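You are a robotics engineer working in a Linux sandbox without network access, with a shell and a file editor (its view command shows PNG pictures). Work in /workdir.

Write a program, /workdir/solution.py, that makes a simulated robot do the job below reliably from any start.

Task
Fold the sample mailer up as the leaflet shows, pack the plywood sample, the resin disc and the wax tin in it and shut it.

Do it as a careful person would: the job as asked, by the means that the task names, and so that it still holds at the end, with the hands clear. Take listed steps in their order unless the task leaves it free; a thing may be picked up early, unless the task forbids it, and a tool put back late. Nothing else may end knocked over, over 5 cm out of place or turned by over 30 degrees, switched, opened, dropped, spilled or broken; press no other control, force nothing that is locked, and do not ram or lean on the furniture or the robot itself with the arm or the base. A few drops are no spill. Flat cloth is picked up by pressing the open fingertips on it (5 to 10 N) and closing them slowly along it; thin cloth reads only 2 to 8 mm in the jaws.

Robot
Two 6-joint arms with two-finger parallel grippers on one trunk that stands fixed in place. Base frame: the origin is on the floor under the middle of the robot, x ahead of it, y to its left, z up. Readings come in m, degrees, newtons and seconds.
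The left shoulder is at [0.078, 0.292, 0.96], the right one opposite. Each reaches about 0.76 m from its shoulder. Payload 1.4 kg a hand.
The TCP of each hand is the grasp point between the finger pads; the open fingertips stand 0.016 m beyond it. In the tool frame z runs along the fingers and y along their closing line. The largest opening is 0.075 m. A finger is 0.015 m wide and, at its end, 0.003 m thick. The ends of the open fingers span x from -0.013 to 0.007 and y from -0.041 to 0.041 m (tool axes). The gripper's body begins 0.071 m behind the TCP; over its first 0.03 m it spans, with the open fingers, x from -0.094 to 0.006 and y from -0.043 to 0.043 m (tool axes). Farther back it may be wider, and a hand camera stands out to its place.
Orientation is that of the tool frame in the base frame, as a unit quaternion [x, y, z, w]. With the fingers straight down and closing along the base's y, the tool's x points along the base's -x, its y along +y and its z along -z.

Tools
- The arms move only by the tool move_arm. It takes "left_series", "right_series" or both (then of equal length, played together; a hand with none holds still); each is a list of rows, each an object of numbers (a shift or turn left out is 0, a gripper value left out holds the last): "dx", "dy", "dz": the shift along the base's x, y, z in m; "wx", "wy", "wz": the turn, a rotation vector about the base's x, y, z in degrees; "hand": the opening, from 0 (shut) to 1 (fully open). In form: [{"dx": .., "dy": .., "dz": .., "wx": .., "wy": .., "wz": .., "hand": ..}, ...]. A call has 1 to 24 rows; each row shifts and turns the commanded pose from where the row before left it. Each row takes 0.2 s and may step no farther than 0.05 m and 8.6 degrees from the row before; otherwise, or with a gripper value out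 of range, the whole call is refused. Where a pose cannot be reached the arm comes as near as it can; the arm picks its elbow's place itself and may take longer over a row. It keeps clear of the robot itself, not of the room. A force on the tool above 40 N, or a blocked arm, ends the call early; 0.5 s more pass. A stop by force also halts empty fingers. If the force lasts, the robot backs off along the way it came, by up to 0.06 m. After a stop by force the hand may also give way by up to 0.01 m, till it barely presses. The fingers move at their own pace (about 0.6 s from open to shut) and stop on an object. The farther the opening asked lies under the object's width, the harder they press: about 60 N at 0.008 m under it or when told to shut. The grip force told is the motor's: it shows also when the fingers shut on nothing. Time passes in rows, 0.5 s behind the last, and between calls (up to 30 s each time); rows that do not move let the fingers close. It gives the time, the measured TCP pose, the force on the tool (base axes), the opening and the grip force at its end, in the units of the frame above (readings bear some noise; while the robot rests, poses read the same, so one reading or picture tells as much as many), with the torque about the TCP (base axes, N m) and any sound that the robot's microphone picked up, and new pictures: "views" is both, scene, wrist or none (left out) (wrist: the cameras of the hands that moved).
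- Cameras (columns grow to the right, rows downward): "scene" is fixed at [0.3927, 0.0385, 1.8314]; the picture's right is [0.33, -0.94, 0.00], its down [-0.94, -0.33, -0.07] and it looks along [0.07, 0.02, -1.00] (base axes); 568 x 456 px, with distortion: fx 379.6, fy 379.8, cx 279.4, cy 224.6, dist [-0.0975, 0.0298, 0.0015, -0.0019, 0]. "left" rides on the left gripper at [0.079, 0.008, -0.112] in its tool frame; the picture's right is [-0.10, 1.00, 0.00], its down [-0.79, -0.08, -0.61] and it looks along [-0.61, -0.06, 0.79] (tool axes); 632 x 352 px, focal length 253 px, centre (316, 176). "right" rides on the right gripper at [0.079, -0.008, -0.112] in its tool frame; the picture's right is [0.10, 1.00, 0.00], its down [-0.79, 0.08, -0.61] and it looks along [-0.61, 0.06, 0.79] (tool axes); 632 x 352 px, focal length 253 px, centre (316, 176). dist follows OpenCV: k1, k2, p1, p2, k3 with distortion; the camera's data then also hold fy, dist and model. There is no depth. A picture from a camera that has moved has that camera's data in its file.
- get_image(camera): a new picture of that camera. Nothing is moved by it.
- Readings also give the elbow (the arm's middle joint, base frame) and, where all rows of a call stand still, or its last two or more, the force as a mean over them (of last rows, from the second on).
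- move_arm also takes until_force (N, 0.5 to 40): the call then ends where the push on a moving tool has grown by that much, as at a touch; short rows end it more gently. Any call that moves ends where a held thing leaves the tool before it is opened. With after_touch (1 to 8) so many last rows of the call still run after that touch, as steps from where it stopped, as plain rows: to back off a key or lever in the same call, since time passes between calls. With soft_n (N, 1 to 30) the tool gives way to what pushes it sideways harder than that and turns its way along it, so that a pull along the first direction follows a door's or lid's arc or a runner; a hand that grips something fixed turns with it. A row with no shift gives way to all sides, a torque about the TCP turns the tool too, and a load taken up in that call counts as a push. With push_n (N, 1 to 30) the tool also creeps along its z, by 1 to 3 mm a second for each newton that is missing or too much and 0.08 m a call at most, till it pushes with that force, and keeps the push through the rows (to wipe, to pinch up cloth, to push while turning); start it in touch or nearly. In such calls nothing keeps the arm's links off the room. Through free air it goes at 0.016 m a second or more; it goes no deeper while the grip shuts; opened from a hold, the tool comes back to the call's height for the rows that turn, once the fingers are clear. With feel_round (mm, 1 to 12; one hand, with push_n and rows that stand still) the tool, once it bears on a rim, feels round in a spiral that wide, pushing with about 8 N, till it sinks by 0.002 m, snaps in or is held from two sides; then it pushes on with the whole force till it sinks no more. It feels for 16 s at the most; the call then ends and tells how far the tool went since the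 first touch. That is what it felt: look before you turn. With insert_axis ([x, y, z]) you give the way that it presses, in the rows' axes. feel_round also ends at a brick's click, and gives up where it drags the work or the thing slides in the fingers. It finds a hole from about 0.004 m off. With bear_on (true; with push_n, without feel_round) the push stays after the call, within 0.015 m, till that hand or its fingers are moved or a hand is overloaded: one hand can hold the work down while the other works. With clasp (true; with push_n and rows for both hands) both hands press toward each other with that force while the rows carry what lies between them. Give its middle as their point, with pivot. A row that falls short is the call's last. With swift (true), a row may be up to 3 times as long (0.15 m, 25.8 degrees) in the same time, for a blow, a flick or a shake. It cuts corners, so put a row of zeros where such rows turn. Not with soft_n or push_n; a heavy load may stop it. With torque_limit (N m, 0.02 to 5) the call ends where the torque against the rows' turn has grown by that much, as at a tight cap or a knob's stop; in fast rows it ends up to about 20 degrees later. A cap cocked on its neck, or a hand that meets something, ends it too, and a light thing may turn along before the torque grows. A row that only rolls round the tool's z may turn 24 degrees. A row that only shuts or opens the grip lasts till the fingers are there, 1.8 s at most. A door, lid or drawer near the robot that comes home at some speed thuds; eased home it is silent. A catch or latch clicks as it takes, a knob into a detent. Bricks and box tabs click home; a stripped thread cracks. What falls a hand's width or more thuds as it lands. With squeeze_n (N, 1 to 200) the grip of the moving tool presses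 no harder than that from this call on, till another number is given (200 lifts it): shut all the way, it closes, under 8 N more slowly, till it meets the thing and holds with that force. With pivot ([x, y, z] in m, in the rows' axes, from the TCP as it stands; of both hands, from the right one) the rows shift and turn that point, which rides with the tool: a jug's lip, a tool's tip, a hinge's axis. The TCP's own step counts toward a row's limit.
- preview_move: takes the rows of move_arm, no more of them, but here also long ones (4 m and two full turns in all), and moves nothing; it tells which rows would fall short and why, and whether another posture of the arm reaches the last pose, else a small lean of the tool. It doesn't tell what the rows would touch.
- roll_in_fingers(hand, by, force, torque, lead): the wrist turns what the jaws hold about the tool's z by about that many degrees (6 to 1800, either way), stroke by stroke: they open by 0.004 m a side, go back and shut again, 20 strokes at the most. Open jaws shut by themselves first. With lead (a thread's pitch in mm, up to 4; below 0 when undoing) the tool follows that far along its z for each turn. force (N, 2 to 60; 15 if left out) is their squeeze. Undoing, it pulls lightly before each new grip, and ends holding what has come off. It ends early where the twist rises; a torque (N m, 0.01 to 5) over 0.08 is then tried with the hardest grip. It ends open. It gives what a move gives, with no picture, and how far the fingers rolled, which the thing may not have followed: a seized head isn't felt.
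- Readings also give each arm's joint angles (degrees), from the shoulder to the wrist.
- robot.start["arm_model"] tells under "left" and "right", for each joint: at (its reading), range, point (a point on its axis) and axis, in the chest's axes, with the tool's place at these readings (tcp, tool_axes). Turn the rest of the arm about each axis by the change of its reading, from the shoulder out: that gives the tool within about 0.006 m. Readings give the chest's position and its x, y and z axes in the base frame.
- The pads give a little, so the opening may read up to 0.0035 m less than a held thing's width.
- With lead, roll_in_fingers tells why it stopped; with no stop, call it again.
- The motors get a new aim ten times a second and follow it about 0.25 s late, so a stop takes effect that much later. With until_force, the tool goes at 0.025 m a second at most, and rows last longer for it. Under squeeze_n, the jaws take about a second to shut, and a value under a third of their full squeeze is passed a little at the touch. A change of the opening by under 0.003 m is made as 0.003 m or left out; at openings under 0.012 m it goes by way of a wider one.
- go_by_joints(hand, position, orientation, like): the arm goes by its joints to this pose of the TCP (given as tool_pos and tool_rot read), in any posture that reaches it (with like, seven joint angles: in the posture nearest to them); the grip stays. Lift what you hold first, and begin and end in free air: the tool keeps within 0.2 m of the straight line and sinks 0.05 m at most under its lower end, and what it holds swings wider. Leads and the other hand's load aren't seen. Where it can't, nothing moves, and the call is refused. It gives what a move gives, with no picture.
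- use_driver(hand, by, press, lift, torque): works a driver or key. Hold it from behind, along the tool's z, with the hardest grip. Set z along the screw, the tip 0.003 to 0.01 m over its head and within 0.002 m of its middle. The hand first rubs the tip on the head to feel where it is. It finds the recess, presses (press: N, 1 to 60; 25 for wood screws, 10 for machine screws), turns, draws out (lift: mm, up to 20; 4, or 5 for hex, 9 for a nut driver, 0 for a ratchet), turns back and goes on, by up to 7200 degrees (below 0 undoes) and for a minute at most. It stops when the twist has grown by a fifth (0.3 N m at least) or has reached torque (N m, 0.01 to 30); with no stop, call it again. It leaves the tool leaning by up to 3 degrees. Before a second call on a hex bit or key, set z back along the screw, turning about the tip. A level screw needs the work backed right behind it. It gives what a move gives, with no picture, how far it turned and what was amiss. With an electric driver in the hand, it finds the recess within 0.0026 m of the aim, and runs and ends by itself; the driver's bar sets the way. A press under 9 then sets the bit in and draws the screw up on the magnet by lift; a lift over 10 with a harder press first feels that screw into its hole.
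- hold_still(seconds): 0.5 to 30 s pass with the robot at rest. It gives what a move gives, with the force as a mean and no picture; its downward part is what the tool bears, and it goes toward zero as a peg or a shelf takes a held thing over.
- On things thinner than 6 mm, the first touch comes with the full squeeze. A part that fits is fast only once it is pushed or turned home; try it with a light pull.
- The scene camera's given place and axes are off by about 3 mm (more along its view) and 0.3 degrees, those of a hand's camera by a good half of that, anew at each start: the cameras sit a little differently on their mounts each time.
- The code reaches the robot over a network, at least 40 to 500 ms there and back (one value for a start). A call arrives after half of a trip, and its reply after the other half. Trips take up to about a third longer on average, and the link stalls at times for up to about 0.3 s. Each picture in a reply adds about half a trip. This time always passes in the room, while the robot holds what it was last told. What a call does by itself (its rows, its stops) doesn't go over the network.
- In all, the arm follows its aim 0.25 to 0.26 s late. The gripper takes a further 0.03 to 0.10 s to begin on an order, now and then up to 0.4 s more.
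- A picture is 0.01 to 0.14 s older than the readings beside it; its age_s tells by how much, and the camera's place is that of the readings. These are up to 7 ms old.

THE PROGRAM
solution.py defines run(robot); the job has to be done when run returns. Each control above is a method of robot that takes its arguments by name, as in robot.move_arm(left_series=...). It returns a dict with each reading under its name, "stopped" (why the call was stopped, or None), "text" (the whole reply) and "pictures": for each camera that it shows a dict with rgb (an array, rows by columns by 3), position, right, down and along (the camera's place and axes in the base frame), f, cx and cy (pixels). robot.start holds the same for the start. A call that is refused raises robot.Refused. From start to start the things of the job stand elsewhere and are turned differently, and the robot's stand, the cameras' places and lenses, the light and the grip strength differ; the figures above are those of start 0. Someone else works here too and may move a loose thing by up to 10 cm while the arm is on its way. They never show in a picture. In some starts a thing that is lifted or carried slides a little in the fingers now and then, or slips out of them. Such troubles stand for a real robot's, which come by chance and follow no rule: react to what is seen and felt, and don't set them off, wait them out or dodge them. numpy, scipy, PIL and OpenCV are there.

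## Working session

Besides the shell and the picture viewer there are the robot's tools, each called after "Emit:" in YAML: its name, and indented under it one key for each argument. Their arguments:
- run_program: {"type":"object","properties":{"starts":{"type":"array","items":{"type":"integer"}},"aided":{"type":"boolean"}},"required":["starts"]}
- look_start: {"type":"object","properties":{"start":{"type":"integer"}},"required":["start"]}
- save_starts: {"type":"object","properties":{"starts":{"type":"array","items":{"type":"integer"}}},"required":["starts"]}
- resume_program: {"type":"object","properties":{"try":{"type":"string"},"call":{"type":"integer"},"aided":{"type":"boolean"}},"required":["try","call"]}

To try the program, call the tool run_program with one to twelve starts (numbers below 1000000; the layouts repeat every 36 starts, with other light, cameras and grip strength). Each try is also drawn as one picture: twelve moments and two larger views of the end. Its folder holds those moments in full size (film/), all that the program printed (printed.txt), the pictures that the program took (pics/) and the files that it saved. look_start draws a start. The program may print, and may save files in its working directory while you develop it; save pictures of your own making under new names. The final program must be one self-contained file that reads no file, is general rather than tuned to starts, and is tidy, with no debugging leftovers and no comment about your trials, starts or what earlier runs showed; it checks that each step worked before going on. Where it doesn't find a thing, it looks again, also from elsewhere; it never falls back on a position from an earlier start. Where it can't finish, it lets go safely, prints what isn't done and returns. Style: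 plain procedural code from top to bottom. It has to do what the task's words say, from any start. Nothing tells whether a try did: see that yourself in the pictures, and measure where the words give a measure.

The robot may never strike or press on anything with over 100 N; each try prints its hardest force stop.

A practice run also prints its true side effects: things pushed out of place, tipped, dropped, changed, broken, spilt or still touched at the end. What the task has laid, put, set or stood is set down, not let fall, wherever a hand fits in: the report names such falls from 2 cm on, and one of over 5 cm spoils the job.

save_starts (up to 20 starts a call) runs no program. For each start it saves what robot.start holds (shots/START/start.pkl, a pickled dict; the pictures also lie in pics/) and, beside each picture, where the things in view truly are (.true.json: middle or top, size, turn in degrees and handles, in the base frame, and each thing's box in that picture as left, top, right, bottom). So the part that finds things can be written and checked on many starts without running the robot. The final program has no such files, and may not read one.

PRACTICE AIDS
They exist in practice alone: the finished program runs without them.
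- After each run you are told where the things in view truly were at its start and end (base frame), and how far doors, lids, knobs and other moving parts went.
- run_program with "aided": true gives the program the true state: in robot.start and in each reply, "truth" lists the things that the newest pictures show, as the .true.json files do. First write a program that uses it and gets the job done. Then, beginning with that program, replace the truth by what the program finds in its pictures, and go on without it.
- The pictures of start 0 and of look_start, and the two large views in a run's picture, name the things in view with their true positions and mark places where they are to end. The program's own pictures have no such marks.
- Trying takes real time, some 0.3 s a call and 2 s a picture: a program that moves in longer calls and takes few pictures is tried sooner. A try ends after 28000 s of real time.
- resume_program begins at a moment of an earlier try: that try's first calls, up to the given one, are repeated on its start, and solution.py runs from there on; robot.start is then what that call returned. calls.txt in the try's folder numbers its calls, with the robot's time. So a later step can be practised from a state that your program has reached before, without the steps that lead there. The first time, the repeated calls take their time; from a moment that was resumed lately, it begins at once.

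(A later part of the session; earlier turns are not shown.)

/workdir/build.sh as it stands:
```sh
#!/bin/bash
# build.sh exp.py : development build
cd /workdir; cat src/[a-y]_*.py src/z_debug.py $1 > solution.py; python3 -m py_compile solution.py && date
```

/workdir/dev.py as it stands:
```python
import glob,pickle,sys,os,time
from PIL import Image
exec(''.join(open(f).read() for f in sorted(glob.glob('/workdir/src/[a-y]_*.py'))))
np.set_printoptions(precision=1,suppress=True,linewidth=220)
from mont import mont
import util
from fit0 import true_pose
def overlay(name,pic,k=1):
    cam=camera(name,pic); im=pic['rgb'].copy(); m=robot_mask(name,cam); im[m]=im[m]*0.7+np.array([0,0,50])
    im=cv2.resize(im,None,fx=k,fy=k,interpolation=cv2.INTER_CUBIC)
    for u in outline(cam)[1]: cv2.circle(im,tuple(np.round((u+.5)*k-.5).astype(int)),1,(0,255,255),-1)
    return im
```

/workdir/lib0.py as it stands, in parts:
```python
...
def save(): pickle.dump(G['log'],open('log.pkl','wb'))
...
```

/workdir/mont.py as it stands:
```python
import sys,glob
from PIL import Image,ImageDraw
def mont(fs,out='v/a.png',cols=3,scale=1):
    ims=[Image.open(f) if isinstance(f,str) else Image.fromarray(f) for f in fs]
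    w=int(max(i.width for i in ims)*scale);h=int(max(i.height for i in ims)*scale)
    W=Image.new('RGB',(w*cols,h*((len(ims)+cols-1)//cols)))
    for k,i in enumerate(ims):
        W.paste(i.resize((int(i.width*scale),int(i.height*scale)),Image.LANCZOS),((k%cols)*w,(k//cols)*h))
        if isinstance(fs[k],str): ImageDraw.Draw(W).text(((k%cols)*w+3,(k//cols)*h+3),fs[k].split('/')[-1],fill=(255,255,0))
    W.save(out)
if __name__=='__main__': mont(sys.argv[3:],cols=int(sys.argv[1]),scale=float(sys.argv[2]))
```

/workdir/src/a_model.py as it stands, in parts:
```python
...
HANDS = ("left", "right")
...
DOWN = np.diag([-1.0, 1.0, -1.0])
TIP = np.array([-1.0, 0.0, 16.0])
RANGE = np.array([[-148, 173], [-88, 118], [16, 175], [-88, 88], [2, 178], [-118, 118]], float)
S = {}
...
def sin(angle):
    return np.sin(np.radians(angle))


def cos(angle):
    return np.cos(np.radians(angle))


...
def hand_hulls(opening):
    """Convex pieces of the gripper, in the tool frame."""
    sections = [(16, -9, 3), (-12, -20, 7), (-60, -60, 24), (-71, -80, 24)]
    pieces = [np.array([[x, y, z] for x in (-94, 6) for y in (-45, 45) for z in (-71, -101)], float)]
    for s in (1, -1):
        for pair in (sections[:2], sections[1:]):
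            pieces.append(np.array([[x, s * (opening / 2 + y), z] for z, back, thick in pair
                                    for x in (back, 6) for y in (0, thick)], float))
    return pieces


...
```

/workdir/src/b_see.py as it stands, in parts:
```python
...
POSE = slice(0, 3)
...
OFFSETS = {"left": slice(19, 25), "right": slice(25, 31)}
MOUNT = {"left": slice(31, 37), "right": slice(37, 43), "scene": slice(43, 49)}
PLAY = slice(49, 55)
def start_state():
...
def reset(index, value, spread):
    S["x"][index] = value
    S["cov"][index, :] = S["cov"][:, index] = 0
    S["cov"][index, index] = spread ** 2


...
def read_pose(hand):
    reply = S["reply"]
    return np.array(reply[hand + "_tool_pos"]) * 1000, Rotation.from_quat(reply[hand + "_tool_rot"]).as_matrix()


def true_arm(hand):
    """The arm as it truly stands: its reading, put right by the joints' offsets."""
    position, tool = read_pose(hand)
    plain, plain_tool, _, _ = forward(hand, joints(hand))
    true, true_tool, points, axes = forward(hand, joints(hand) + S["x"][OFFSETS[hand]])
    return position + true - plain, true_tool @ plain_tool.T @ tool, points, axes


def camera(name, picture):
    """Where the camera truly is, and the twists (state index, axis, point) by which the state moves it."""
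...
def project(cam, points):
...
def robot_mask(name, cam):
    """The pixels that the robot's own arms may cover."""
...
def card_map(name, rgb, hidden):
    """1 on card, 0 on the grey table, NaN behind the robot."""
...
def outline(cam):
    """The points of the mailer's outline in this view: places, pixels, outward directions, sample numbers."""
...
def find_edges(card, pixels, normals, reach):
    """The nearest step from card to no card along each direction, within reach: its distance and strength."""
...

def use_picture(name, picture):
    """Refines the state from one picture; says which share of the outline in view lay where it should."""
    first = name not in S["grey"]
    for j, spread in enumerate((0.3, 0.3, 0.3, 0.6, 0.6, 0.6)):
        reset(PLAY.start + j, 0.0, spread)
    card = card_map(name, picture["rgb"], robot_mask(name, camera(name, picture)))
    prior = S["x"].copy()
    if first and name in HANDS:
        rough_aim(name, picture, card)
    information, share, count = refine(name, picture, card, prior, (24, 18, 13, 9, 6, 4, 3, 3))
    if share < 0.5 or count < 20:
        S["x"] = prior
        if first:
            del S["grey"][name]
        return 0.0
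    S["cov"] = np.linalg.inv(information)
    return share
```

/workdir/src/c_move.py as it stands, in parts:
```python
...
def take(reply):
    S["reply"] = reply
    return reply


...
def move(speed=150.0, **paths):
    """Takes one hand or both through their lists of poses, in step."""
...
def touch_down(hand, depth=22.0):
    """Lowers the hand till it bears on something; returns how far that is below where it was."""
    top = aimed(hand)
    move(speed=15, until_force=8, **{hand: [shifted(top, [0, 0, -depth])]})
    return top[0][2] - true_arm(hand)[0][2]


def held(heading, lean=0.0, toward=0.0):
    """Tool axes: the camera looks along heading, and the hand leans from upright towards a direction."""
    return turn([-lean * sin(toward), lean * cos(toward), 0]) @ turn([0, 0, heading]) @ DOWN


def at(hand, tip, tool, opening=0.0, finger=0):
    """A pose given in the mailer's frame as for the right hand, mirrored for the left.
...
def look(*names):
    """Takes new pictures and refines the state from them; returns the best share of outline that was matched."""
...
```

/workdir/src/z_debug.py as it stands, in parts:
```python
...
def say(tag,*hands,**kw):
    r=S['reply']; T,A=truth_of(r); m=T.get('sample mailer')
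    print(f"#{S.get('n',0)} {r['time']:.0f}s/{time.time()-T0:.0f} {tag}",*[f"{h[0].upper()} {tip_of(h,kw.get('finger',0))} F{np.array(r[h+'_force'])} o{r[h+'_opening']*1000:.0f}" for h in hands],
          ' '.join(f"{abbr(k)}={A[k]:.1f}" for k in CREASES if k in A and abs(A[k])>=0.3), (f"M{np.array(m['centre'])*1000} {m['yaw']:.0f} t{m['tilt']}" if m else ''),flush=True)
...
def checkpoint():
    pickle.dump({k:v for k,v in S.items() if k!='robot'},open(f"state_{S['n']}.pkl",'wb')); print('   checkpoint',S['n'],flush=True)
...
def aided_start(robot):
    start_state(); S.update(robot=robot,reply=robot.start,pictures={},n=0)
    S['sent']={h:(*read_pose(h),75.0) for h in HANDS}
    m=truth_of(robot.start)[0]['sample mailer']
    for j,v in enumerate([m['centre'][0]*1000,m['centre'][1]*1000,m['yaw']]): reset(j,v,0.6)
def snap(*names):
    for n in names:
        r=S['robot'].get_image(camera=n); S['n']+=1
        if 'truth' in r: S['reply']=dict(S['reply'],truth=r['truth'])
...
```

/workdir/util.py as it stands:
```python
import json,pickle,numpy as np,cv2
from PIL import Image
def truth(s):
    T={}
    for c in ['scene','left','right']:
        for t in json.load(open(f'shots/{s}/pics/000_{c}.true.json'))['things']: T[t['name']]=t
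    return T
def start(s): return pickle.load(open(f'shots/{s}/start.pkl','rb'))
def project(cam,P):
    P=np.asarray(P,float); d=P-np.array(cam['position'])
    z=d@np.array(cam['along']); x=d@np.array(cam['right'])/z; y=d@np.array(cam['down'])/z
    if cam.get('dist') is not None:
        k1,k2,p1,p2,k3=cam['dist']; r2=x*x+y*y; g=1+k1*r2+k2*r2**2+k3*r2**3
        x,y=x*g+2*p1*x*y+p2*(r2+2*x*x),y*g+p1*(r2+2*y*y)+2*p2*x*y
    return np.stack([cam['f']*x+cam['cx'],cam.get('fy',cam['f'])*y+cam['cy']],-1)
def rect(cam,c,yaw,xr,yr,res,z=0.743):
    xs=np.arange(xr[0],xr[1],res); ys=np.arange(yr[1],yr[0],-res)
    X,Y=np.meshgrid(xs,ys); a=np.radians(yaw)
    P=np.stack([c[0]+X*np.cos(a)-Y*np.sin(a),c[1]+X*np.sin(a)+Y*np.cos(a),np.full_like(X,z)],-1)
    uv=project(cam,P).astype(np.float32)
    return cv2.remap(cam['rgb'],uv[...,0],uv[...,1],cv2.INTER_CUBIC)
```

```bash
cd /workdir; cat chk.py; cat > exp.py <<'EOF'
def experiment(robot):
    aided_start(robot); S['edge']=190
    H=held(180,15,90); T=held(0,12,270); f=1 if (T@[0,1,0])[1]<0 else -1
    move(left=[at('left',(0,90,130),H,0)],right=[at('right',(30,-120,130),T,40)]); look('left','right')
    move(left=[at('left',(-30,45,50),H,0)],right=[at('right',(30,-114,50),T,40)]); look('left','right')
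    move(left=[at('left',(-30,35,14),H,0)]); z=14-touch_down('left')
    move(left=[at('left',(-30,35,z-12),H)],speed=30); say(f'hold {z:.1f}','left')
    P=lambda r,z,lean=12,o=40:at('right',(30,-46.5-r,z),held(0,lean,270),o,f)
    move(right=[P(67,14)]); look('right'); move(right=[P(67,12)])
    z0=12-touch_down('right'); say(f'touch {z0:.1f}','right',finger=f); checkpoint()
    move(speed=20,right=[P(67,z0-1.5)]); say('down','right',finger=f)
    for r in (57,53,49,46): move(speed=20,right=[P(r,z0-1.5)]); say(f'push {r}','right',finger=f)
    arc=lambda a,r,*k:P(r*cos(a),z0+r*sin(a),*k)
    move(speed=15,right=[arc(5,48),arc(12,49)]); say('12','right',finger=f)
    move(speed=30,right=[arc(20,50),arc(27,50)]); say('27','right',finger=f)
    move(speed=30,right=[arc(22,68)]); snap('right'); say('free','right',finger=f); checkpoint()
    move(right=[P(66,z0+5,45,30),P(46,z0+5,45,30)],speed=60); say('under','right',finger=f)
    L=lambda a:arc(a,45,max(15,min(45,90-a)),30)
    last=15
    for a in (45,70,90,105,120,135):
        move(right=[L(b) for b in range(last,a+1,5)],speed=60); say(f'{a}','right',finger=f)
        last=max(10,a-35)
        move(right=[L(b) for b in range(a,a-21,-5)]+[arc(a-35,45,max(15,min(45,90-a)),50)],speed=60); say(f'  back','right',finger=f)
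        if a==105: checkpoint()
    take(robot.hold_still(seconds=5)); snap('right'); say('wait')
    take(robot.hold_still(seconds=15)); snap('right'); say('wait'); checkpoint()
EOF
./build.sh exp.py
```

```text
# offline clearance checks
exec(open('/workdir/dev.py').read())
from scipy.spatial import cKDTree, ConvexHull
def hull_pts(P,step=5):
    out=[]
    for tri in ConvexHull(P,qhull_options='QJ').simplices:
        a,b,c=P[tri]; n=int(max(np.linalg.norm(a-b),np.linalg.norm(a-c),np.linalg.norm(b-c))/step)+1
        for i in range(n+1):
            for j in range(n+1-i): out.append(a+(b-a)*i/n+(c-a)*j/n)
    out=np.array(out); return out[np.unique(np.round(out/3),axis=0,return_index=True)[1]]
_HP={}
def hand_pts(op):
    op=round(op/3)*3
    if op not in _HP:
        H=hand_hulls(op); _HP[op]=(hull_pts(H[0],7),np.vstack([hull_pts(h,4) for h in H[1:]]))
    return _HP[op]
def line(a,b,r,n=10): return np.c_[np.linspace(a,b,n),np.full(n,r)]
def arm_spheres(hand,pose):
    p,t,op=pose; q=inverse(hand,p,t); _,_,J,_=forward(hand,q); body,fing=hand_pts(op); s=SIDE[hand]
    L=lambda v:p+t@np.array(v,float)
    return {'finger':np.c_[p+fing@t.T,np.zeros(len(fing))],'body':np.c_[p+body@t.T,np.zeros(len(body))],
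      'motor':line(L([-44,0,-125]),J[4],38),'cam':line(L([0,0,-130]),L([85,8*s,-120]),16),'wrist':line(J[4],J[3],45),'fore':line(J[2],J[3],42,20),'upper':line(J[1],J[2],45,20)}
def gap(A,B):
    if A[0,3]==0 and B[0,3]==0: return cKDTree(A[:,:3]).query(B[:,:3])[0].min()
    return cKDTree(A[:,:3]).query(B[:,:3])[0].min()-A[0,3]-B[0,3]
def hands_gap(pl,pr):
    A,B=arm_spheres('left',pl),arm_spheres('right',pr)
    return min((gap(a,b),ka,kb) for ka,a in A.items() for kb,b in B.items())
def chest_gap(hand,pose):
    A=arm_spheres(hand,pose); best=[]
    for k,a in A.items():
        if k in('upper',): continue
        d=np.maximum(0,np.maximum(np.array([-130,-400,860])-a[:,:3],a[:,:3]-[125,400,920])); best.append(((np.linalg.norm(d,axis=1)-a[:,3]).min(),k))
    return min(best)
def table_gap(hand,pose):
    return min(((a[:,2]-a[:,3]).min()-TABLE,k) for k,a in arm_spheres(hand,pose).items() if k!='finger')
def panel_gaps(hand,pose,angles,limit=10):
    r,o=mailer_frame(); F=panel_frames(angles); out={}
    A=arm_spheres(hand,pose)
    for n,(a,b) in F.items():
        poly=PANELS[n][3][:,:2]; e=np.roll(poly,-1,0)-poly; nn=np.c_[e[:,1],-e[:,0]]/np.linalg.norm(e,axis=1)[:,None]
        if n=='front': poly=poly[[0,-3,-2,-1]]; e=np.roll(poly,-1,0)-poly; nn=np.c_[e[:,1],-e[:,0]]/np.linalg.norm(e,axis=1)[:,None]
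        for k,P in A.items():
            l=((P[:,:3]-o)@r-b)@a
            d2=((l[:,None,:2]-poly)*nn).sum(2).max(1); dz=abs(l[:,2]-CARD/2)-CARD/2
            d=np.where((d2<0)&(dz<0),np.maximum(d2,dz),np.hypot(np.maximum(d2,0),np.maximum(dz,0)))-P[:,3]
            if d.min()<limit: out[n+'/'+k]=round(float(d.min()))
    return out
def place(x,y,yaw):
    start_state(); S['x'][POSE]=x,y,yaw
def report(tag,angles=None,**poses):
    txt=tag+': '
    for h,p in poses.items():
        q=inverse(h,p[0],p[1]); m=np.minimum(q-RANGE[:,0],RANGE[:,1]-q); c=chest_gap(h,p); t=table_gap(h,p)
        txt+=f"{h[0].upper()} m{m.min():.0f}(j{m.argmin()+1})"+(f" chest{c[0]:.0f}{c[1]}" if c[0]<60 else '')+(f" table{t[0]:.0f}{t[1]}" if t[0]<30 else '')+' '
        if angles is not None: txt+=str(panel_gaps(h,p,angles))+' '
    if len(poses)==2:
        g=hands_gap(poses['left'],poses['right']); txt+=f"hands {g[0]:.0f} {g[1]}-{g[2]}"
    print(txt)
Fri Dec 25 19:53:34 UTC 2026
```

Emit:
run_program:
  starts: [14]
  aided: true

```text
start 14: the program ran to its end; ended at 86 s after 39 calls; force stops 0; side effects: sample box is still touched; picture: runs/018_start14/film.png
truly, at the start (base frame, m): sample mailer middle [0.392, 0.031, 0.741], turned -15.0 degrees; plywood sample middle [0.258, -0.121, 0.749], turned 162.0 degrees; sample mailer inside top [0.393, 0.035, 0.743], turned -15.0 degrees; resin disc middle [0.347, -0.128, 0.748], turned -135.0 degrees; wax tin middle [0.319, 0.36, 0.749], turned -34.0 degrees; sample mailer left lid wing middle [0.326, 0.203, 0.741], turned to 0.0 degrees (shut 90.0, open 0.0); sample mailer left back ear middle [0.3, 0.133, 0.741], turned to 0.0 degrees (shut 90.0, open 0.0); sample mailer lid middle [0.43, 0.176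, 0.741], turned to -0.0 degrees (shut 90.0, open 0.0); sample mailer tuck flap middle [0.449, 0.244, 0.741], turned to -0.0 degrees (shut 90.0, open 0.0); sample mailer back wall middle [0.411, 0.104, 0.741], turned to -0.0 degrees (shut 90.0, open 0.0); sample mailer left outer wall middle [0.268, 0.065, 0.741], turned to -0.0 degrees (shut 90.0, open 0.0); sample mailer left wall top middle [0.237, 0.073, 0.741], turned to -0.0 degrees (shut 90.0, open 0.0); sample mailer left inner wall middle [0.207, 0.081, 0.741], turned to -0.0 degrees (shut 90.0, open 0.0); sample mailer left front ear middle [0.261, -0.01, 0.741], turned to -0.0 degrees (shut 90.0, open 0.0); sample mailer right lid wing middle [0.535, 0.147, 0.741], turned to 0.0 degrees (shut 90.0, open 0.0); sample mailer front wall middle [0.372, -0.041, 0.741], turned to 0.0 degrees (shut 90.0, open 0.0)
truly, at the end (base frame, m): sample mailer middle [0.391, 0.031, 0.741], turned -15.0 degrees; plywood sample middle [0.258, -0.121, 0.749], turned 162.0 degrees; sample mailer inside top [0.392, 0.035, 0.743], turned -15.0 degrees; resin disc middle [0.347, -0.128, 0.748], turned -135.0 degrees; sample mailer back wall middle [0.411, 0.104, 0.741], turned to 0.0 degrees (shut 90.0, open 0.0); sample mailer front wall middle [0.372, -0.042, 0.742], turned to -0.0 degrees (shut 90.0, open 0.0); sample mailer right back ear middle [0.522, 0.072, 0.742], turned to 0.0 degrees (shut 90.0, open 0.0); sample mailer right outer wall middle [0.514, -0.002, 0.742], turned to 0.0 degrees (shut 90.0, open 0.0); sample mailer lid middle [0.43, 0.175, 0.742], turned to -0.0 degrees (shut 90.0, open 0.0); sample mailer right front ear middle [0.483, -0.07, 0.741], turned to 0.0 degrees (shut 90.0, open 0.0); sample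 mailer right lid wing middle [0.534, 0.147, 0.742], turned to 0.0 degrees (shut 90.0, open 0.0); sample mailer right wall top middle [0.546, -0.011, 0.742], turned to -0.0 degrees (shut 90.0, open 0.0); sample mailer left back ear middle [0.3, 0.132, 0.742], turned to 0.0 degrees (shut 90.0, open 0.0); sample mailer right inner wall middle [0.576, -0.019, 0.742], turned to -0.0 degrees (shut 90.0, open 0.0); sample mailer left front ear middle [0.261, -0.01, 0.742], turned to -0.0 degrees (shut 90.0, open 0.0); sample mailer left outer wall middle [0.268, 0.064, 0.742], turned to 0.0 degrees (shut 90.0, open 0.0)
truly, parts that move: sample mailer left lid wing turns from 90 (shut) to 0 (open) degrees: 0 at the start, 0 to 0 on the way, 0 at the end; sample mailer left back ear turns from 90 (shut) to 0 (open) degrees: 0 at the start, 0 to 0 on the way, 0 at the end; sample mailer lid turns from 90 (shut) to 0 (open) degrees: -0 at the start, -0 to -0 on the way, -0 at the end; sample mailer tuck flap turns from 90 (shut) to 0 (open) degrees: -0 at the start, -0 to -0 on the way, -0 at the end; sample mailer back wall turns from 90 (shut) to 0 (open) degrees: -0 at the start, -0 to -0 on the way, 0 at the end; sample mailer left outer wall turns from 90 (shut) to 0 (open) degrees: -0 at the start, -0 to -0 on the way, 0 at the end; sample mailer left wall top turns from 90 (shut) to 0 (open) degrees: -0 at the start, -0 to -0 on the way, -0 at the end; sample mailer left inner wall turns from 90 (shut) to 0 (open) degrees: -0 at the start, -0 to -0 on the way, -0 at the end
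#9 11s/16 hold 2.8 L [-29.   34.9   0.2] F[ 2.7  2.9 15. ] o0  M[392.  31. 741.] -15 t0
#13 16s/26 touch -2.4 R [  30.1 -112.9   -2.5] F[0.7 0.1 0.7] o40  M[392.  31. 741.] -15 t0
   checkpoint 13
#14 17s/29 down R [  29.7 -112.8   -2.6] F[4.1 0.  2.8] o40  M[391.  31. 741.] -15 t0
#15 19s/31 push 57 R [  29.2 -111.7   -2.9] F[-2.6 -4.7  4.2] o40  M[391.  31. 741.] -15 t0
#16 20s/33 push 53 R [  29.1 -111.3   -3. ] F[-1.9 -5.4  4.7] o40  M[391.  31. 741.] -15 t0
#17 21s/34 push 49 R [  28.6 -111.4   -3.1] F[-1.9 -6.8  6.4] o40  M[391.  31. 741.] -15 t0
#18 22s/36 push 46 R [  28.2 -108.2   -3.2] F[-5.7 -7.7  6.5] o40  M[391.  31. 741.] -15 t0
#19 24s/40 12 R [ 30.6 -96.2   5.5] F[-0.2  0.3 -1.5] o40  M[391.  31. 741.] -15 t0
#20 26s/42 27 R [ 30.9 -93.2  17.9] F[ 1.2 -0.1 -0.9] o40  M[391.  31. 741.] -15 t0
#22 27s/47 free R [  29.8 -110.6   22.2] F[ 2.8  1.3 -1.2] o40  M[391.  31. 741.] -15 t0
   checkpoint 22
#23 30s/50 under R [ 29.6 -93.1   2.4] F[ 1.8  0.2 -2.2] o30  M[391.  31. 741.] -15 t0
#24 32s/54 45 R [ 29.9 -79.3  28.1] F[-0.6 -0.1 -1. ] o30  M[391.  31. 741.] -15 t0
#25 35s/58   back R [ 29.3 -92.2   5.6] F[-1.8 -1.9  1.2] o50  M[391.  31. 741.] -15 t0
#26 38s/65 70 R [ 30.3 -62.4  40.3] F[-4.1 -2.2  0.8] o30  M[391.  31. 741.] -15 t0
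#27 41s/69   back R [ 30.4 -84.2  23.4] F[-3.6 -2.4  1.1] o50  M[391.  31. 741.] -15 t0
#28 44s/76 90 R [ 30.7 -47.5  43.5] F[-3.7 -2.5  1.2] o30  M[391.  31. 741.] -15 t0
#29 46s/79   back R [ 31.2 -74.   34.9] F[-3.8 -2.7  0.9] o50  M[391.  31. 741.] -15 t0
#30 50s/86 105 R [ 30.7 -34.9  41.6] F[-6.  -3.3  0.2] o30  M[391.  31. 741.] -15 t0
#31 53s/91   back R [ 29.9 -63.   38.7] F[ 2.2  2.9 -0.8] o50  M[391.  31. 741.] -15 t0
   checkpoint 31
#32 56s/97 120 R [ 30.1 -24.5  37.2] F[-2.8 -1.5  0.7] o30  M[391.  31. 741.] -15 t0
#33 58s/100   back R [ 30.5 -50.7  42. ] F[ 3.5  2.8 -0.7] o50  M[391.  31. 741.] -15 t0
#34 61s/106 135 R [ 30.2 -14.8  30.7] F[-2.5 -2.8  0.7] o30  M[391.  31. 741.] -15 t0
#35 63s/110   back R [ 31.2 -39.5  40.9] F[ 2.3  2.3 -0.7] o50  M[391.  31. 741.] -15 t0
#37 69s/121 wait  M[391.  31. 741.] -15 t0
#39 86s/147 wait  M[391.  31. 741.] -15 t0
   checkpoint 39
```

```bash
cd /workdir; cat dev.py; cat d1.py | head -40; ls runs/018_start14/pics; cat runs/018_start14/calls.txt | head -24 | cut -c1-150
```

```text
import glob,pickle,sys,os,time
from PIL import Image
exec(''.join(open(f).read() for f in sorted(glob.glob('/workdir/src/[a-y]_*.py'))))
np.set_printoptions(precision=1,suppress=True,linewidth=220)
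from mont import mont
import util
from fit0 import true_pose
def overlay(name,pic,k=1):
    cam=camera(name,pic); im=pic['rgb'].copy(); m=robot_mask(name,cam); im[m]=im[m]*0.7+np.array([0,0,50])
    im=cv2.resize(im,None,fx=k,fy=k,interpolation=cv2.INTER_CUBIC)
    for u in outline(cam)[1]: cv2.circle(im,tuple(np.round((u+.5)*k-.5).astype(int)),1,(0,255,255),-1)
    return im
exec(open('chk.py').read())
place(393,75,-89)
for lean in (15,30,45):
    T=held(180,lean,270); f=1 if (T@[0,1,0])[1]<0 else -1
    report(f'old lean {lean}',left=at('left',(45,-113,11),T,30,f))
T=held(180,15,270)
for hold in (at('right',(20,35,2),held(180,15,90)),at('right',(0,35,2),held(135,20,45)),at('right',(20,35,2),held(200,20,70))):
  for a in (0,90,120):
    report(f'front {a}',{'front':a},left=at('left',(22,-46.5-50*cos(a),50*sin(a)),T,30,f),right=hold)
print('lid right')
for x,y,yaw in ((380,0,180),(380,60,180),(420,0,180),(350,0,-135)):
  place(x,y,yaw)
  T=held(180,15,90); f=1 if (T@[0,1,0])[1]>0 else -1
  hold=at('left',(0,-30,2),held(0,20,270))
  report(f'{x,y,yaw} scoop',right=at('right',(0,250,0),T,30,f),left=hold)
  report(f'   over',{'back':120},right=at('right',(0,25,40),held(180,30,90),0),left=hold)
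000_left.json
000_left.png
000_right.json
000_right.png
000_scene.json
000_scene.png
002_left.json
002_left.png
003_right.json
003_right.png
005_left.json
005_left.png
007_right.json
007_right.png
013_right.json
013_right.png
027_right.json
027_right.png
049_right.json
049_right.png
052_right.json
052_right.png
1 2.1 s move_arm
2 2.5 s get_image
3 3.0 s get_image
4 4.9 s move_arm
5 5.3 s get_image
6 5.8 s get_image
7 7.3 s move_arm
8 9.7 s move_arm
9 11.1 s move_arm
10 12.3 s move_arm
11 12.6 s get_image
12 13.9 s move_arm
13 16.4 s move_arm
14 17.4 s move_arm
15 19.0 s move_arm
16 20.0 s move_arm
17 21.1 s move_arm
18 22.2 s move_arm
19 24.1 s move_arm
20 25.7 s move_arm
21 27.4 s move_arm
22 27.7 s get_image
23 30.0 s move_arm
24 32.3 s move_arm
```

```bash
cd /workdir; cat > d2.py <<'EOF'
exec(open('dev.py').read())
L=pickle.load(open('runs/018_start14/log.pkl','rb'))
start_state()
for e in L: print(e['n'],e['name'],round(e['share'],2),e['x'][POSE],e['x'][OFFSETS[e['name']]],e['x'][MOUNT[e['name']]],e['x'][PLAY])
e=L[-1]; S['x']=e['x']; S['reply']=e['reply']; pic=e['picture']; k=4
cam=camera('right',pic); im=cv2.resize(pic['rgb'],None,fx=k,fy=k,interpolation=cv2.INTER_CUBIC)
im=np.clip(255*(im/255.)**0.6,0,255).astype(np.uint8)
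for u in outline(cam)[1]: cv2.circle(im,tuple(np.round((u+.5)*k-.5).astype(int)),2,(0,255,255),-1)
p,t,_,_=true_arm('right'); op=S['reply']['right_opening']*1000
for s in (1,-1):
    for x in (-9,6):
        for y in (0,3):
            u=project(cam,p+t@[x,s*(op/2+y),16]); cv2.circle(im,tuple(np.round((u+.5)*k-.5).astype(int)),3,(255,0,0) if x>0 else (255,255,0),-1)
Image.fromarray(im[100*k:300*k,190*k:450*k]).save('v/a.png')
EOF
python3 d2.py
```

```text
2 left 0.98 [391.8  31.1 -14.3] [ 0.3  0.4 -0.2  1.6  2.5 -0.2] [ 0.1  0.   0.  -0.3  1.4  0.9] [ 0.2  0.2 -0.1  0.2 -0.1  0. ]
3 right 1.0 [391.8  31.1 -14.3] [ 0.4  0.1  0.1 -1.4 -0.5 -1.4] [ 0.   0.  -0.   0.4 -0.5  0.2] [-0.  -0.   0.  -0.   0.1 -0. ]
5 left 0.89 [391.6  31.1 -14.3] [ 0.1  0.6 -0.5  2.   2.5 -0.4] [ 0.1  0.   0.  -0.4  2.5  2. ] [0.3 0.1 0.  0.4 0.1 0. ]
6 right 1.01 [391.6  31.2 -14.2] [ 0.3  0.2  0.3 -1.7 -0.7 -1.7] [-0.   0.  -0.   0.1 -0.4  0.1] [ 0.  -0.  -0.  -0.  -0.4  0. ]
11 right 1.03 [391.6  31.2 -14.2] [ 0.2  0.2  0.3 -1.8 -0.8 -1.7] [-0.   0.  -0.   0.1 -0.2  0.2] [ 0.   0.  -0.1  0.  -0.4 -0. ]
```

View /workdir/v/a.png

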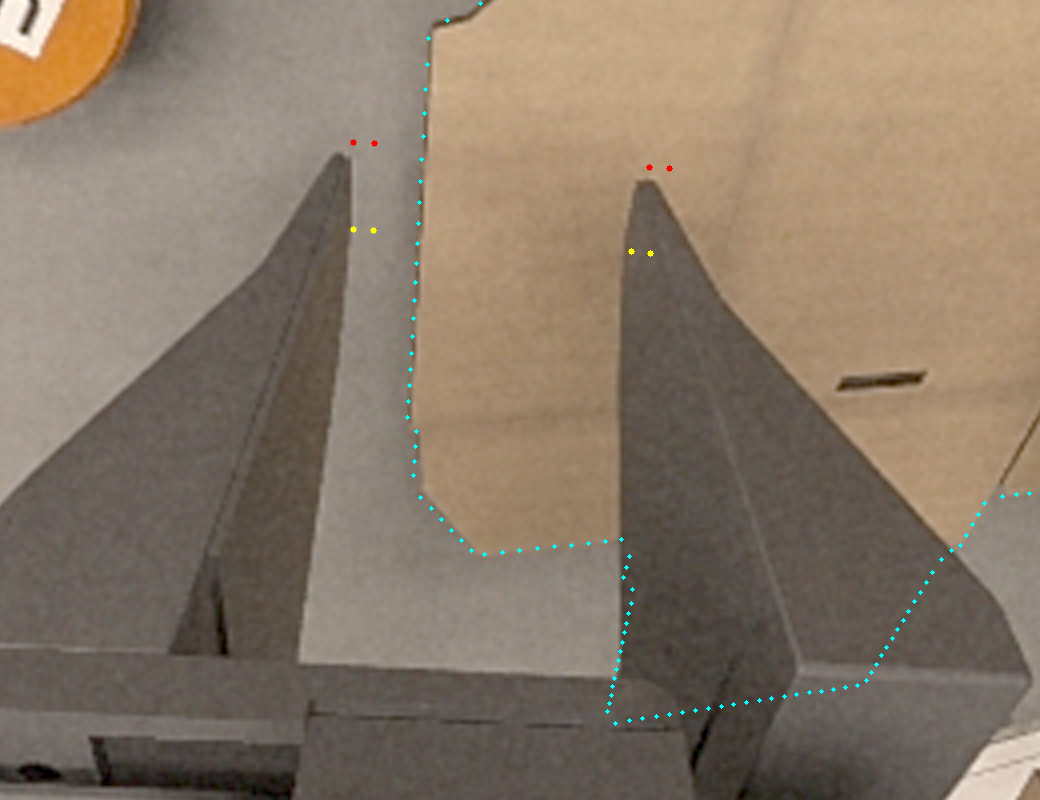

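```bash
cd /workdir
cat > d3.py <<'EOF'
exec(open('dev.py').read())
ims=[]
for s in range(0,36,4):
    st=util.start(s)
    row=[]
    for h in HANDS:
        im=st['pictures'][h]['rgb'][115:235,215:415]
        row.append(np.clip(255*(cv2.resize(im,None,fx=1.7,fy=1.7,interpolation=cv2.INTER_CUBIC)/255.)**0.6,0,255).astype(np.uint8))
    ims+=row
ims=ims[:16]
Image.fromarray(np.vstack([np.hstack(ims[i:i+4]) for i in range(0,16,4)])).save('v/a.png')
p=util.start(0)['pictures']['left']; print({k:v for k,v in p.items() if k!='rgb'})
print([ (util.start(s)['pictures']['left']['f'],util.start(s)['pictures']['left']['cx']) for s in range(6)])
for s in range(6):
    S['reply']=util.start(s); pos,t=read_pose('left'); p=S['reply']['pictures']['left']; print((np.array(p['position'])*1000-pos)@t, np.round(100*np.array(p['along'])@t,1))
EOF
python3 d3.py
```

```text
{'position': array([0.2, 0.2, 1.1]), 'right': array([ 0.1,  1. , -0. ]), 'down': array([ 0.8, -0.1,  0.6]), 'along': array([ 0.6, -0.1, -0.8]), 'f': 253.0, 'cx': 316.0, 'cy': 176.0, 'age_s': 0.047}
[(253.0, 316.0), (253.0, 316.0), (253.0, 316.0), (253.0, 316.0), (253.0, 316.0), (253.0, 316.0)]
[  78.6    7.8 -111.8] [-60.9  -5.9  79.1]
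[  79.6    7.6 -111.8] [-60.9  -6.   79.1]
[  78.9    8.8 -111.4] [-61.  -6.  79.]
[  78.1    7.9 -112. ] [-60.7  -6.1  79.2]
[  79.4    6.8 -111.4] [-60.9  -6.   79.1]
[  79.2    8.5 -111.5] [-60.9  -5.8  79.1]
```

View /workdir/v/a.png

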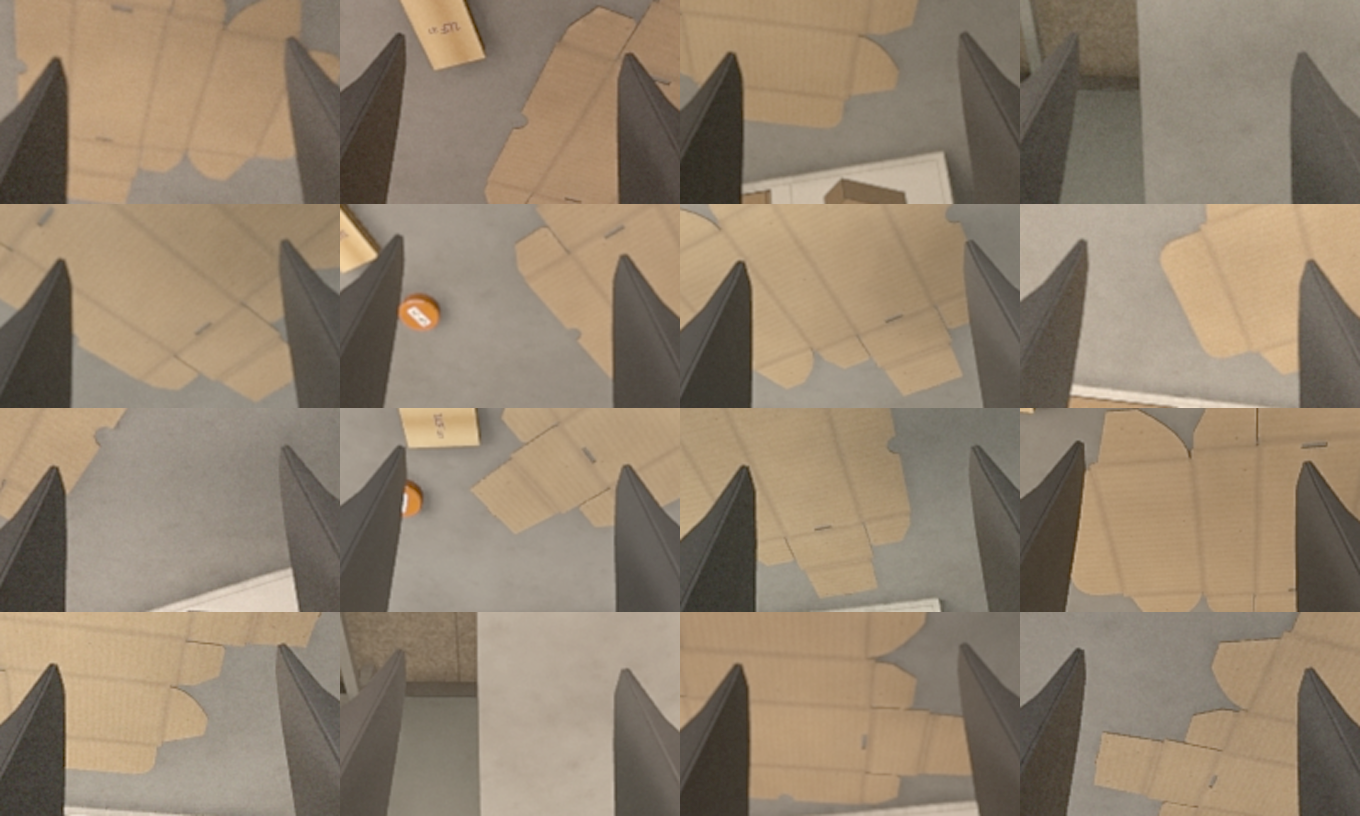

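```bash
cd /workdir; cat > d4.py <<'EOF'
exec(open('dev.py').read())
from scipy.optimize import least_squares
from scipy.sparse import lil_matrix
start_state()
def hullpts(m,op,s):
    a,b,t,c,b2,t2,g,g2=m
    return np.array([[x,s*(op/2+y),z] for z,xs,ys in((16,(a,b),(g,t)),(-10,(c,b2),(g2,t2))) for x in xs for y in ys])
def sil(cam,P):
    u=project(cam,P); h=cv2.convexHull(u.astype(np.float32),returnPoints=False)[:,0]
    pts=[];nn=[]
    for i,j in zip(h,np.roll(h,-1)):
        if i>=4 and j>=4: continue
        d=u[j]-u[i]; L=np.linalg.norm(d); n=np.array([d[1],-d[0]])/L
        if n@(u[i]-u.mean(0))<0: n=-n
        k=max(1,int(L/3))
        for q in range(k): pts.append(u[i]+d*(q+.5)/k); nn.append(n)
    return np.array(pts),np.array(nn),u[h]
def mkcam(e,mount):
    c=dict(e['cam']); c['place']=c['place']+mount; return c
E=[]
def add(name,pic,reply,grp):
    S['reply']=reply; p,t=read_pose(name); ax=np.array([pic['right'],pic['down'],pic['along']]).T
    E.append(dict(cam=dict(place=(np.array(pic['position'])*1000-p)@t,axes=t.T@ax,f=np.array([253.,253]),centre=np.array([316.,176]),dist=None),op=reply[name+'_opening']*1000,
      g=np.log(cv2.GaussianBlur(pic['rgb'].astype(np.float32).mean(2),(0,0),.6)+8),grp=grp,rgb=pic['rgb']))
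G=0
for s in range(36):
    st=util.start(s)
    for h in HANDS: add(h,st['pictures'][h],st,G); G+=1
for run,s in(('018_start14',14),('015_start14',14),('008_start15',15),('013_start15',15)):
    try:
        for e in pickle.load(open(f'runs/{run}/log.pkl','rb')):
            if e['name'] in HANDS: add(e['name'],e['picture'],e['reply'],2*s+HANDS.index(e['name']))
    except Exception as x: print(run,x)
print(len(E),[round(e['op']) for e in E[72:]])
m=np.array([-7,5,3,-18,6,7,0.5,0.]); M=np.zeros((G,3))
for it,reach in enumerate((8,6,4,3,2,2)):
    obs=[]
    for e in E:
        cam=mkcam(e,M[e['grp']]); O=[]
        for s in(1,-1):
            u,n,_=sil(cam,hullpts(m,e['op'],s)); gap,st=find_edges(-e['g'],u,n,np.full(len(u),float(reach)))
            ok=st>0.15
            if e['op']<8: ok&=(n[:,0]*s>-0.2)
            O.append((u+gap[:,None]*n)[ok])
        obs.append(O)
    def res(v):
        m=v[:8]; M=v[8:].reshape(-1,3); out=[]
        for e,O in zip(E,obs):
            cam=mkcam(e,M[e['grp']])
            for s,o in zip((1,-1),O):
                u=project(cam,hullpts(m,e['op'],s)); h=u[cv2.convexHull(u.astype(np.float32),returnPoints=False)[:,0]]
                d=np.roll(h,-1,0)-h; n=np.c_[d[:,1],-d[:,0]]/np.linalg.norm(d,axis=1)[:,None]
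                out.append(((o[:,None]-h)*n).sum(2).max(1))
        return np.concatenate(out+[M.ravel()/1.6*.7])
    rows=[(e['grp'],len(O[0])+len(O[1])) for e,O in zip(E,obs)]; N=sum(r[1] for r in rows); J=lil_matrix((N+3*G,8+3*G),dtype=int); k=0
    for g,n in rows: J[k:k+n,:8]=1; J[k:k+n,8+3*g:11+3*g]=1; k+=n
    for i in range(3*G): J[N+i,8+i]=1
    r=least_squares(res,np.r_[m,M.ravel()],jac_sparsity=J,loss='soft_l1',f_scale=.7,max_nfev=8,diff_step=None)
    m=r.x[:8]; M=r.x[8:].reshape(-1,3); print(np.round(m,2).tolist(),np.median(abs(r.fun[:N])).round(2),M.mean(0),M.std(0),M[28:32].ravel())
ims=[]
for e in [E[0],E[7],E[72],E[73],E[74],E[76]]:
    k=4; im=np.clip(255*(cv2.resize(e['rgb'],None,fx=k,fy=k,interpolation=cv2.INTER_CUBIC)/255.)**0.6,0,255).astype(np.uint8)
    for s in(1,-1):
        for u in sil(mkcam(e,M[e['grp']]),hullpts(m,e['op'],s))[0]: cv2.circle(im,tuple(np.round((u+.5)*k-.5).astype(int)),1,(255,0,0),-1)
    ims.append(im[125*k:200*k,230*k:405*k])
Image.fromarray(np.vstack([np.hstack(ims[i:i+2]) for i in(0,2,4)])).save('v/a.png')
EOF
time python3 d4.py
```

```text
97 [0, 40, 0, 40, 40, 40, 0, 40, 0, 40, 0, 0, 0, 0, 0, 0, 0, 0, 0, 0, 0, 0, 0, 0, 0]
[-5.52, 6.28, 2.53, -21.03, 7.18, 6.62, 0.35, -0.81] 0.24 [-0.   0.3  0.5] [1.7 1.3 1.9] [-3.6 -0.2  1.1 -0.4  2.5  4.7  1.2  0.8 -1.2  0.   0.6  2.1]
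[-4.75, 6.89, 2.35, -25.02, 7.74, 6.33, -0.1, -0.19] 0.22 [-0.1  0.3  1.9] [1.6 1.4 2.2] [-3.7 -0.2  2.4 -0.6  2.5  6.7  1.1  0.8 -0.1 -0.2  0.7  2.9]
[-4.94, 6.94, 2.32, -25.11, 7.8, 6.28, -0.11, -0.05] 0.22 [-0.   0.3  1.9] [1.6 1.4 2.2] [-3.6 -0.2  2.3 -0.6  2.5  6.6  1.1  0.8 -0.1 -0.1  0.7  2.4]
[-4.88, 7.0, 2.29, -25.43, 7.76, 6.33, -0.14, 0.0] 0.21 [-0.   0.3  2. ] [1.6 1.4 2.2] [-3.6 -0.2  2.4 -0.6  2.5  6.8  1.1  0.8  0.1 -0.2  0.7  3. ]
[-4.85, 7.04, 2.27, -25.59, 7.73, 6.37, -0.16, 0.04] 0.21 [-0.   0.3  2.1] [1.6 1.4 2.2] [-3.6 -0.2  2.5 -0.6  2.5  6.9  1.1  0.8  0.  -0.2  0.7  2.9]
[-4.86, 7.03, 2.27, -25.65, 7.73, 6.36, -0.16, 0.05] 0.21 [-0.   0.3  2.1] [1.6 1.4 2.2] [-3.6 -0.2  2.4 -0.6  2.5  6.8  1.1  0.8  0.  -0.2  0.7  3. ]
real	0m5.595s
user	0m5.345s
sys	0m0.423s
```

View /workdir/v/a.png

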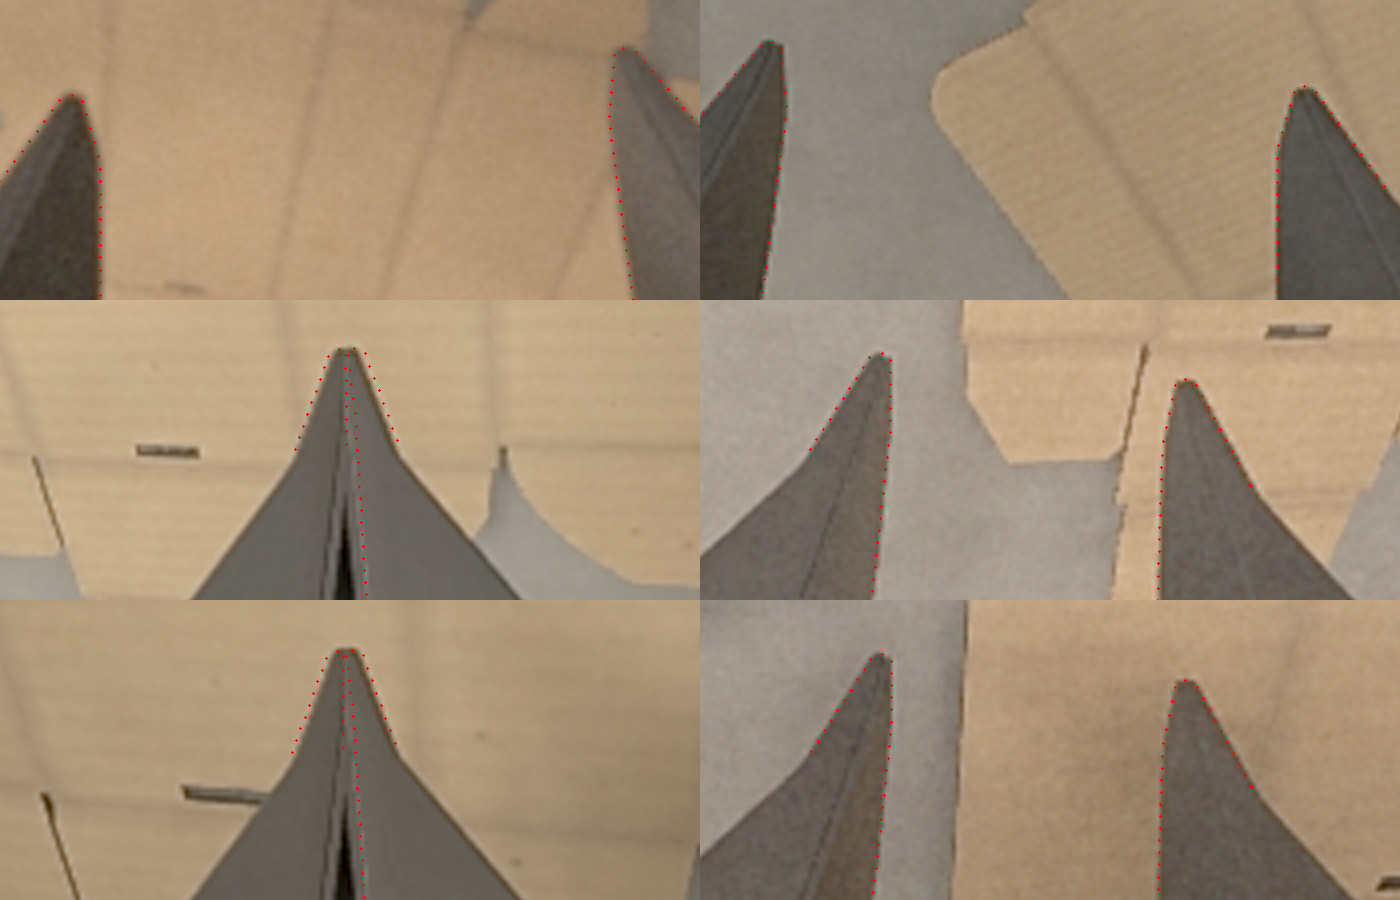

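```bash
cd /workdir; python3 - <<'EOF'
import re
a=open('src/a_model.py').read()
a=a.replace("TIP = np.array([-1.0, 0.0, 16.0])","TIP = np.array([1.0, 0.0, 14.0])\nFINGER_END = np.array([[x, y, z] for z, xs, ys in ((14, (-5, 7), (0, 2.3)), (-12, (-25.6, 7.7), (0, 6.4)))\n                       for x in xs for y in ys])")
a=a.replace("sections = [(16, -9, 3), (-12, -20, 7), (-60, -60, 24), (-71, -80, 24)]","sections = [(14, -5, 2.3), (-12, -25.6, 6.4), (-60, -60, 24), (-71, -80, 24)]")
open('src/a_model.py','w').write(a)
b=open('src/b_see.py').read()
b=b.replace('''def use_picture(name, picture):''','''def sight_fingers(hand, picture):
    """Finds how the camera sits on its mount, from where the open fingers show in its picture."""
    dark = -np.log(cv2.GaussianBlur(picture["rgb"].astype(np.float32).mean(2), (0, 0), 0.6) + 8)
    position, tool, _, _ = true_arm(hand)
    shift = S["x"][MOUNT[hand]][3:]
    for reach in (10.0, 7.0, 4.0, 3.0, 2.0):
        cam, points, normals = camera(hand, picture), [], []
        for side in (1, -1):
            corners = position + (FINGER_END + [0, S["reply"][hand + "_opening"] * 500, 0]) * [1, side, 1] @ tool.T
            pixels = project(cam, corners)
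            ring = cv2.convexHull(pixels.astype(np.float32), returnPoints=False)[:, 0]
            for i, j in zip(ring, np.roll(ring, -1)):
                run, length = pixels[j] - pixels[i], np.linalg.norm(pixels[j] - pixels[i])
                count = max(1, int(length / 3)) if min(i, j) < 4 else 0
                points += [corners[i] + (corners[j] - corners[i]) * (k + 0.5) / count for k in range(count)]
                normals += [np.array([run[1], -run[0]]) / length] * count
        points, normals = np.array(points), np.array(normals)
        pixels = project(cam, points)
        table = np.stack([((project(cam, points - axis) - pixels) * normals).sum(1) for axis in cam["axes"].T], 1)
        gap, strength = find_edges(dark, pixels, normals, np.full(len(points), reach))
        weight = (strength > 0.15) / (1 + (gap / (reach / 2)) ** 2)
        shift += np.linalg.solve(table.T @ (table * weight[:, None]) + 0.2 * np.eye(3),
                                 table.T @ (weight * gap) - 0.2 * shift)
    for j in range(3):
        reset(MOUNT[hand].start + 3 + j, shift[j], 0.5 if weight.mean() > 0.5 else 1.6)


def use_picture(name, picture):''')
b=b.replace('''    card = card_map(name, picture["rgb"], robot_mask(name, camera(name, picture)))
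    prior''','''    if first and name in HANDS:
        sight_fingers(name, picture)
    card = card_map(name, picture["rgb"], robot_mask(name, camera(name, picture)))
    prior''')
open('src/b_see.py','w').write(b)
EOF
cat > d5.py <<'EOF'
exec(open('dev.py').read())
out=[]
for s in range(36):
    st=util.start(s); start_state(); S['reply']=st
    for h in HANDS:
        sight_fingers(h,st['pictures'][h]); p=st['pictures'][h]; ax=read_pose(h)[1].T@np.array([p['right'],p['down'],p['along']]).T
        out.append([*(ax@S['x'][MOUNT[h]][3:]),S['cov'][MOUNT[h].start+3,MOUNT[h].start+3]])
out=np.array(out); print(out.mean(0),out.std(0),out[28:32],(out[:,3]>1).sum())
EOF
python3 d5.py
cat > exp.py <<'EOF'
def experiment(robot):
    aided_start(robot); S['edge']=190
    H=held(180,15,90); T=held(0,12,270); f=1 if (T@[0,1,0])[1]<0 else -1
    move(left=[at('left',(0,90,130),H,50)],right=[at('right',(30,-120,130),T,40)]); look('left','right')
    move(left=[at('left',(-30,45,50),H,0)],right=[at('right',(30,-114,50),T,40)]); look('left','right')
    move(left=[at('left',(-30,35,14),H,0)]); z=14-touch_down('left')
    move(left=[at('left',(-30,35,z-12),H)],speed=30); say(f'hold {z:.1f}','left')
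    P=lambda r,z,lean=12,o=40:at('right',(30,-46.5-r,z),held(0,lean,270),o,f)
    move(right=[P(63,14)]); look('right'); move(right=[P(63,12)])
    z0=12-touch_down('right'); say(f'touch {z0:.1f}','right',finger=f); checkpoint()
    move(speed=20,right=[P(63,z0+.3),P(47,z0+1.5)]); say(f'push','right',finger=f)
    arc=lambda a,r,*k:P(r*cos(a),z0+1.5+57*sin(a),*k)
    move(speed=20,right=[arc(5,47),arc(12,48)]); say('12','right',finger=f)
    move(speed=30,right=[arc(20,49),arc(27,49)]); say('27','right',finger=f)
    move(speed=30,right=[arc(22,68)]); snap('right'); say('free','right',finger=f); checkpoint()
    arc=lambda a,r,*k:P(r*cos(a),z0+r*sin(a),*k)
    move(right=[P(66,z0+5,45,30),P(46,z0+5,45,30)],speed=60); say('under','right',finger=f)
    L=lambda a:arc(a,45,max(15,min(45,90-a)),30)
    last=15
    for a in (45,70,90,105,120,135):
        move(right=[L(b) for b in range(last,a+1,10)]+[L(a)],speed=60); say(f'{a}','right',finger=f)
        last=max(10,a-35)
        move(right=[L(b) for b in range(a,a-21,-10)]+[arc(a-30,45,max(15,min(45,90-a)),50)],speed=60); say(f'  back','right',finger=f)
        if a==105: checkpoint()
    take(robot.hold_still(seconds=10)); snap('right'); say('wait'); checkpoint()
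EOF
./build.sh exp.py
```

```text
[ 0.   0.3 -0.2  0.2] [1.6 1.4 2.1 0. ] [[-3.1 -0.2 -0.7  0.2]
 [-0.2  2.8  3.2  0.2]
 [ 1.2  0.7 -2.1  0.2]
 [-0.4  1.4 -0.   0.2]] 0
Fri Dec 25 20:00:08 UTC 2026
```

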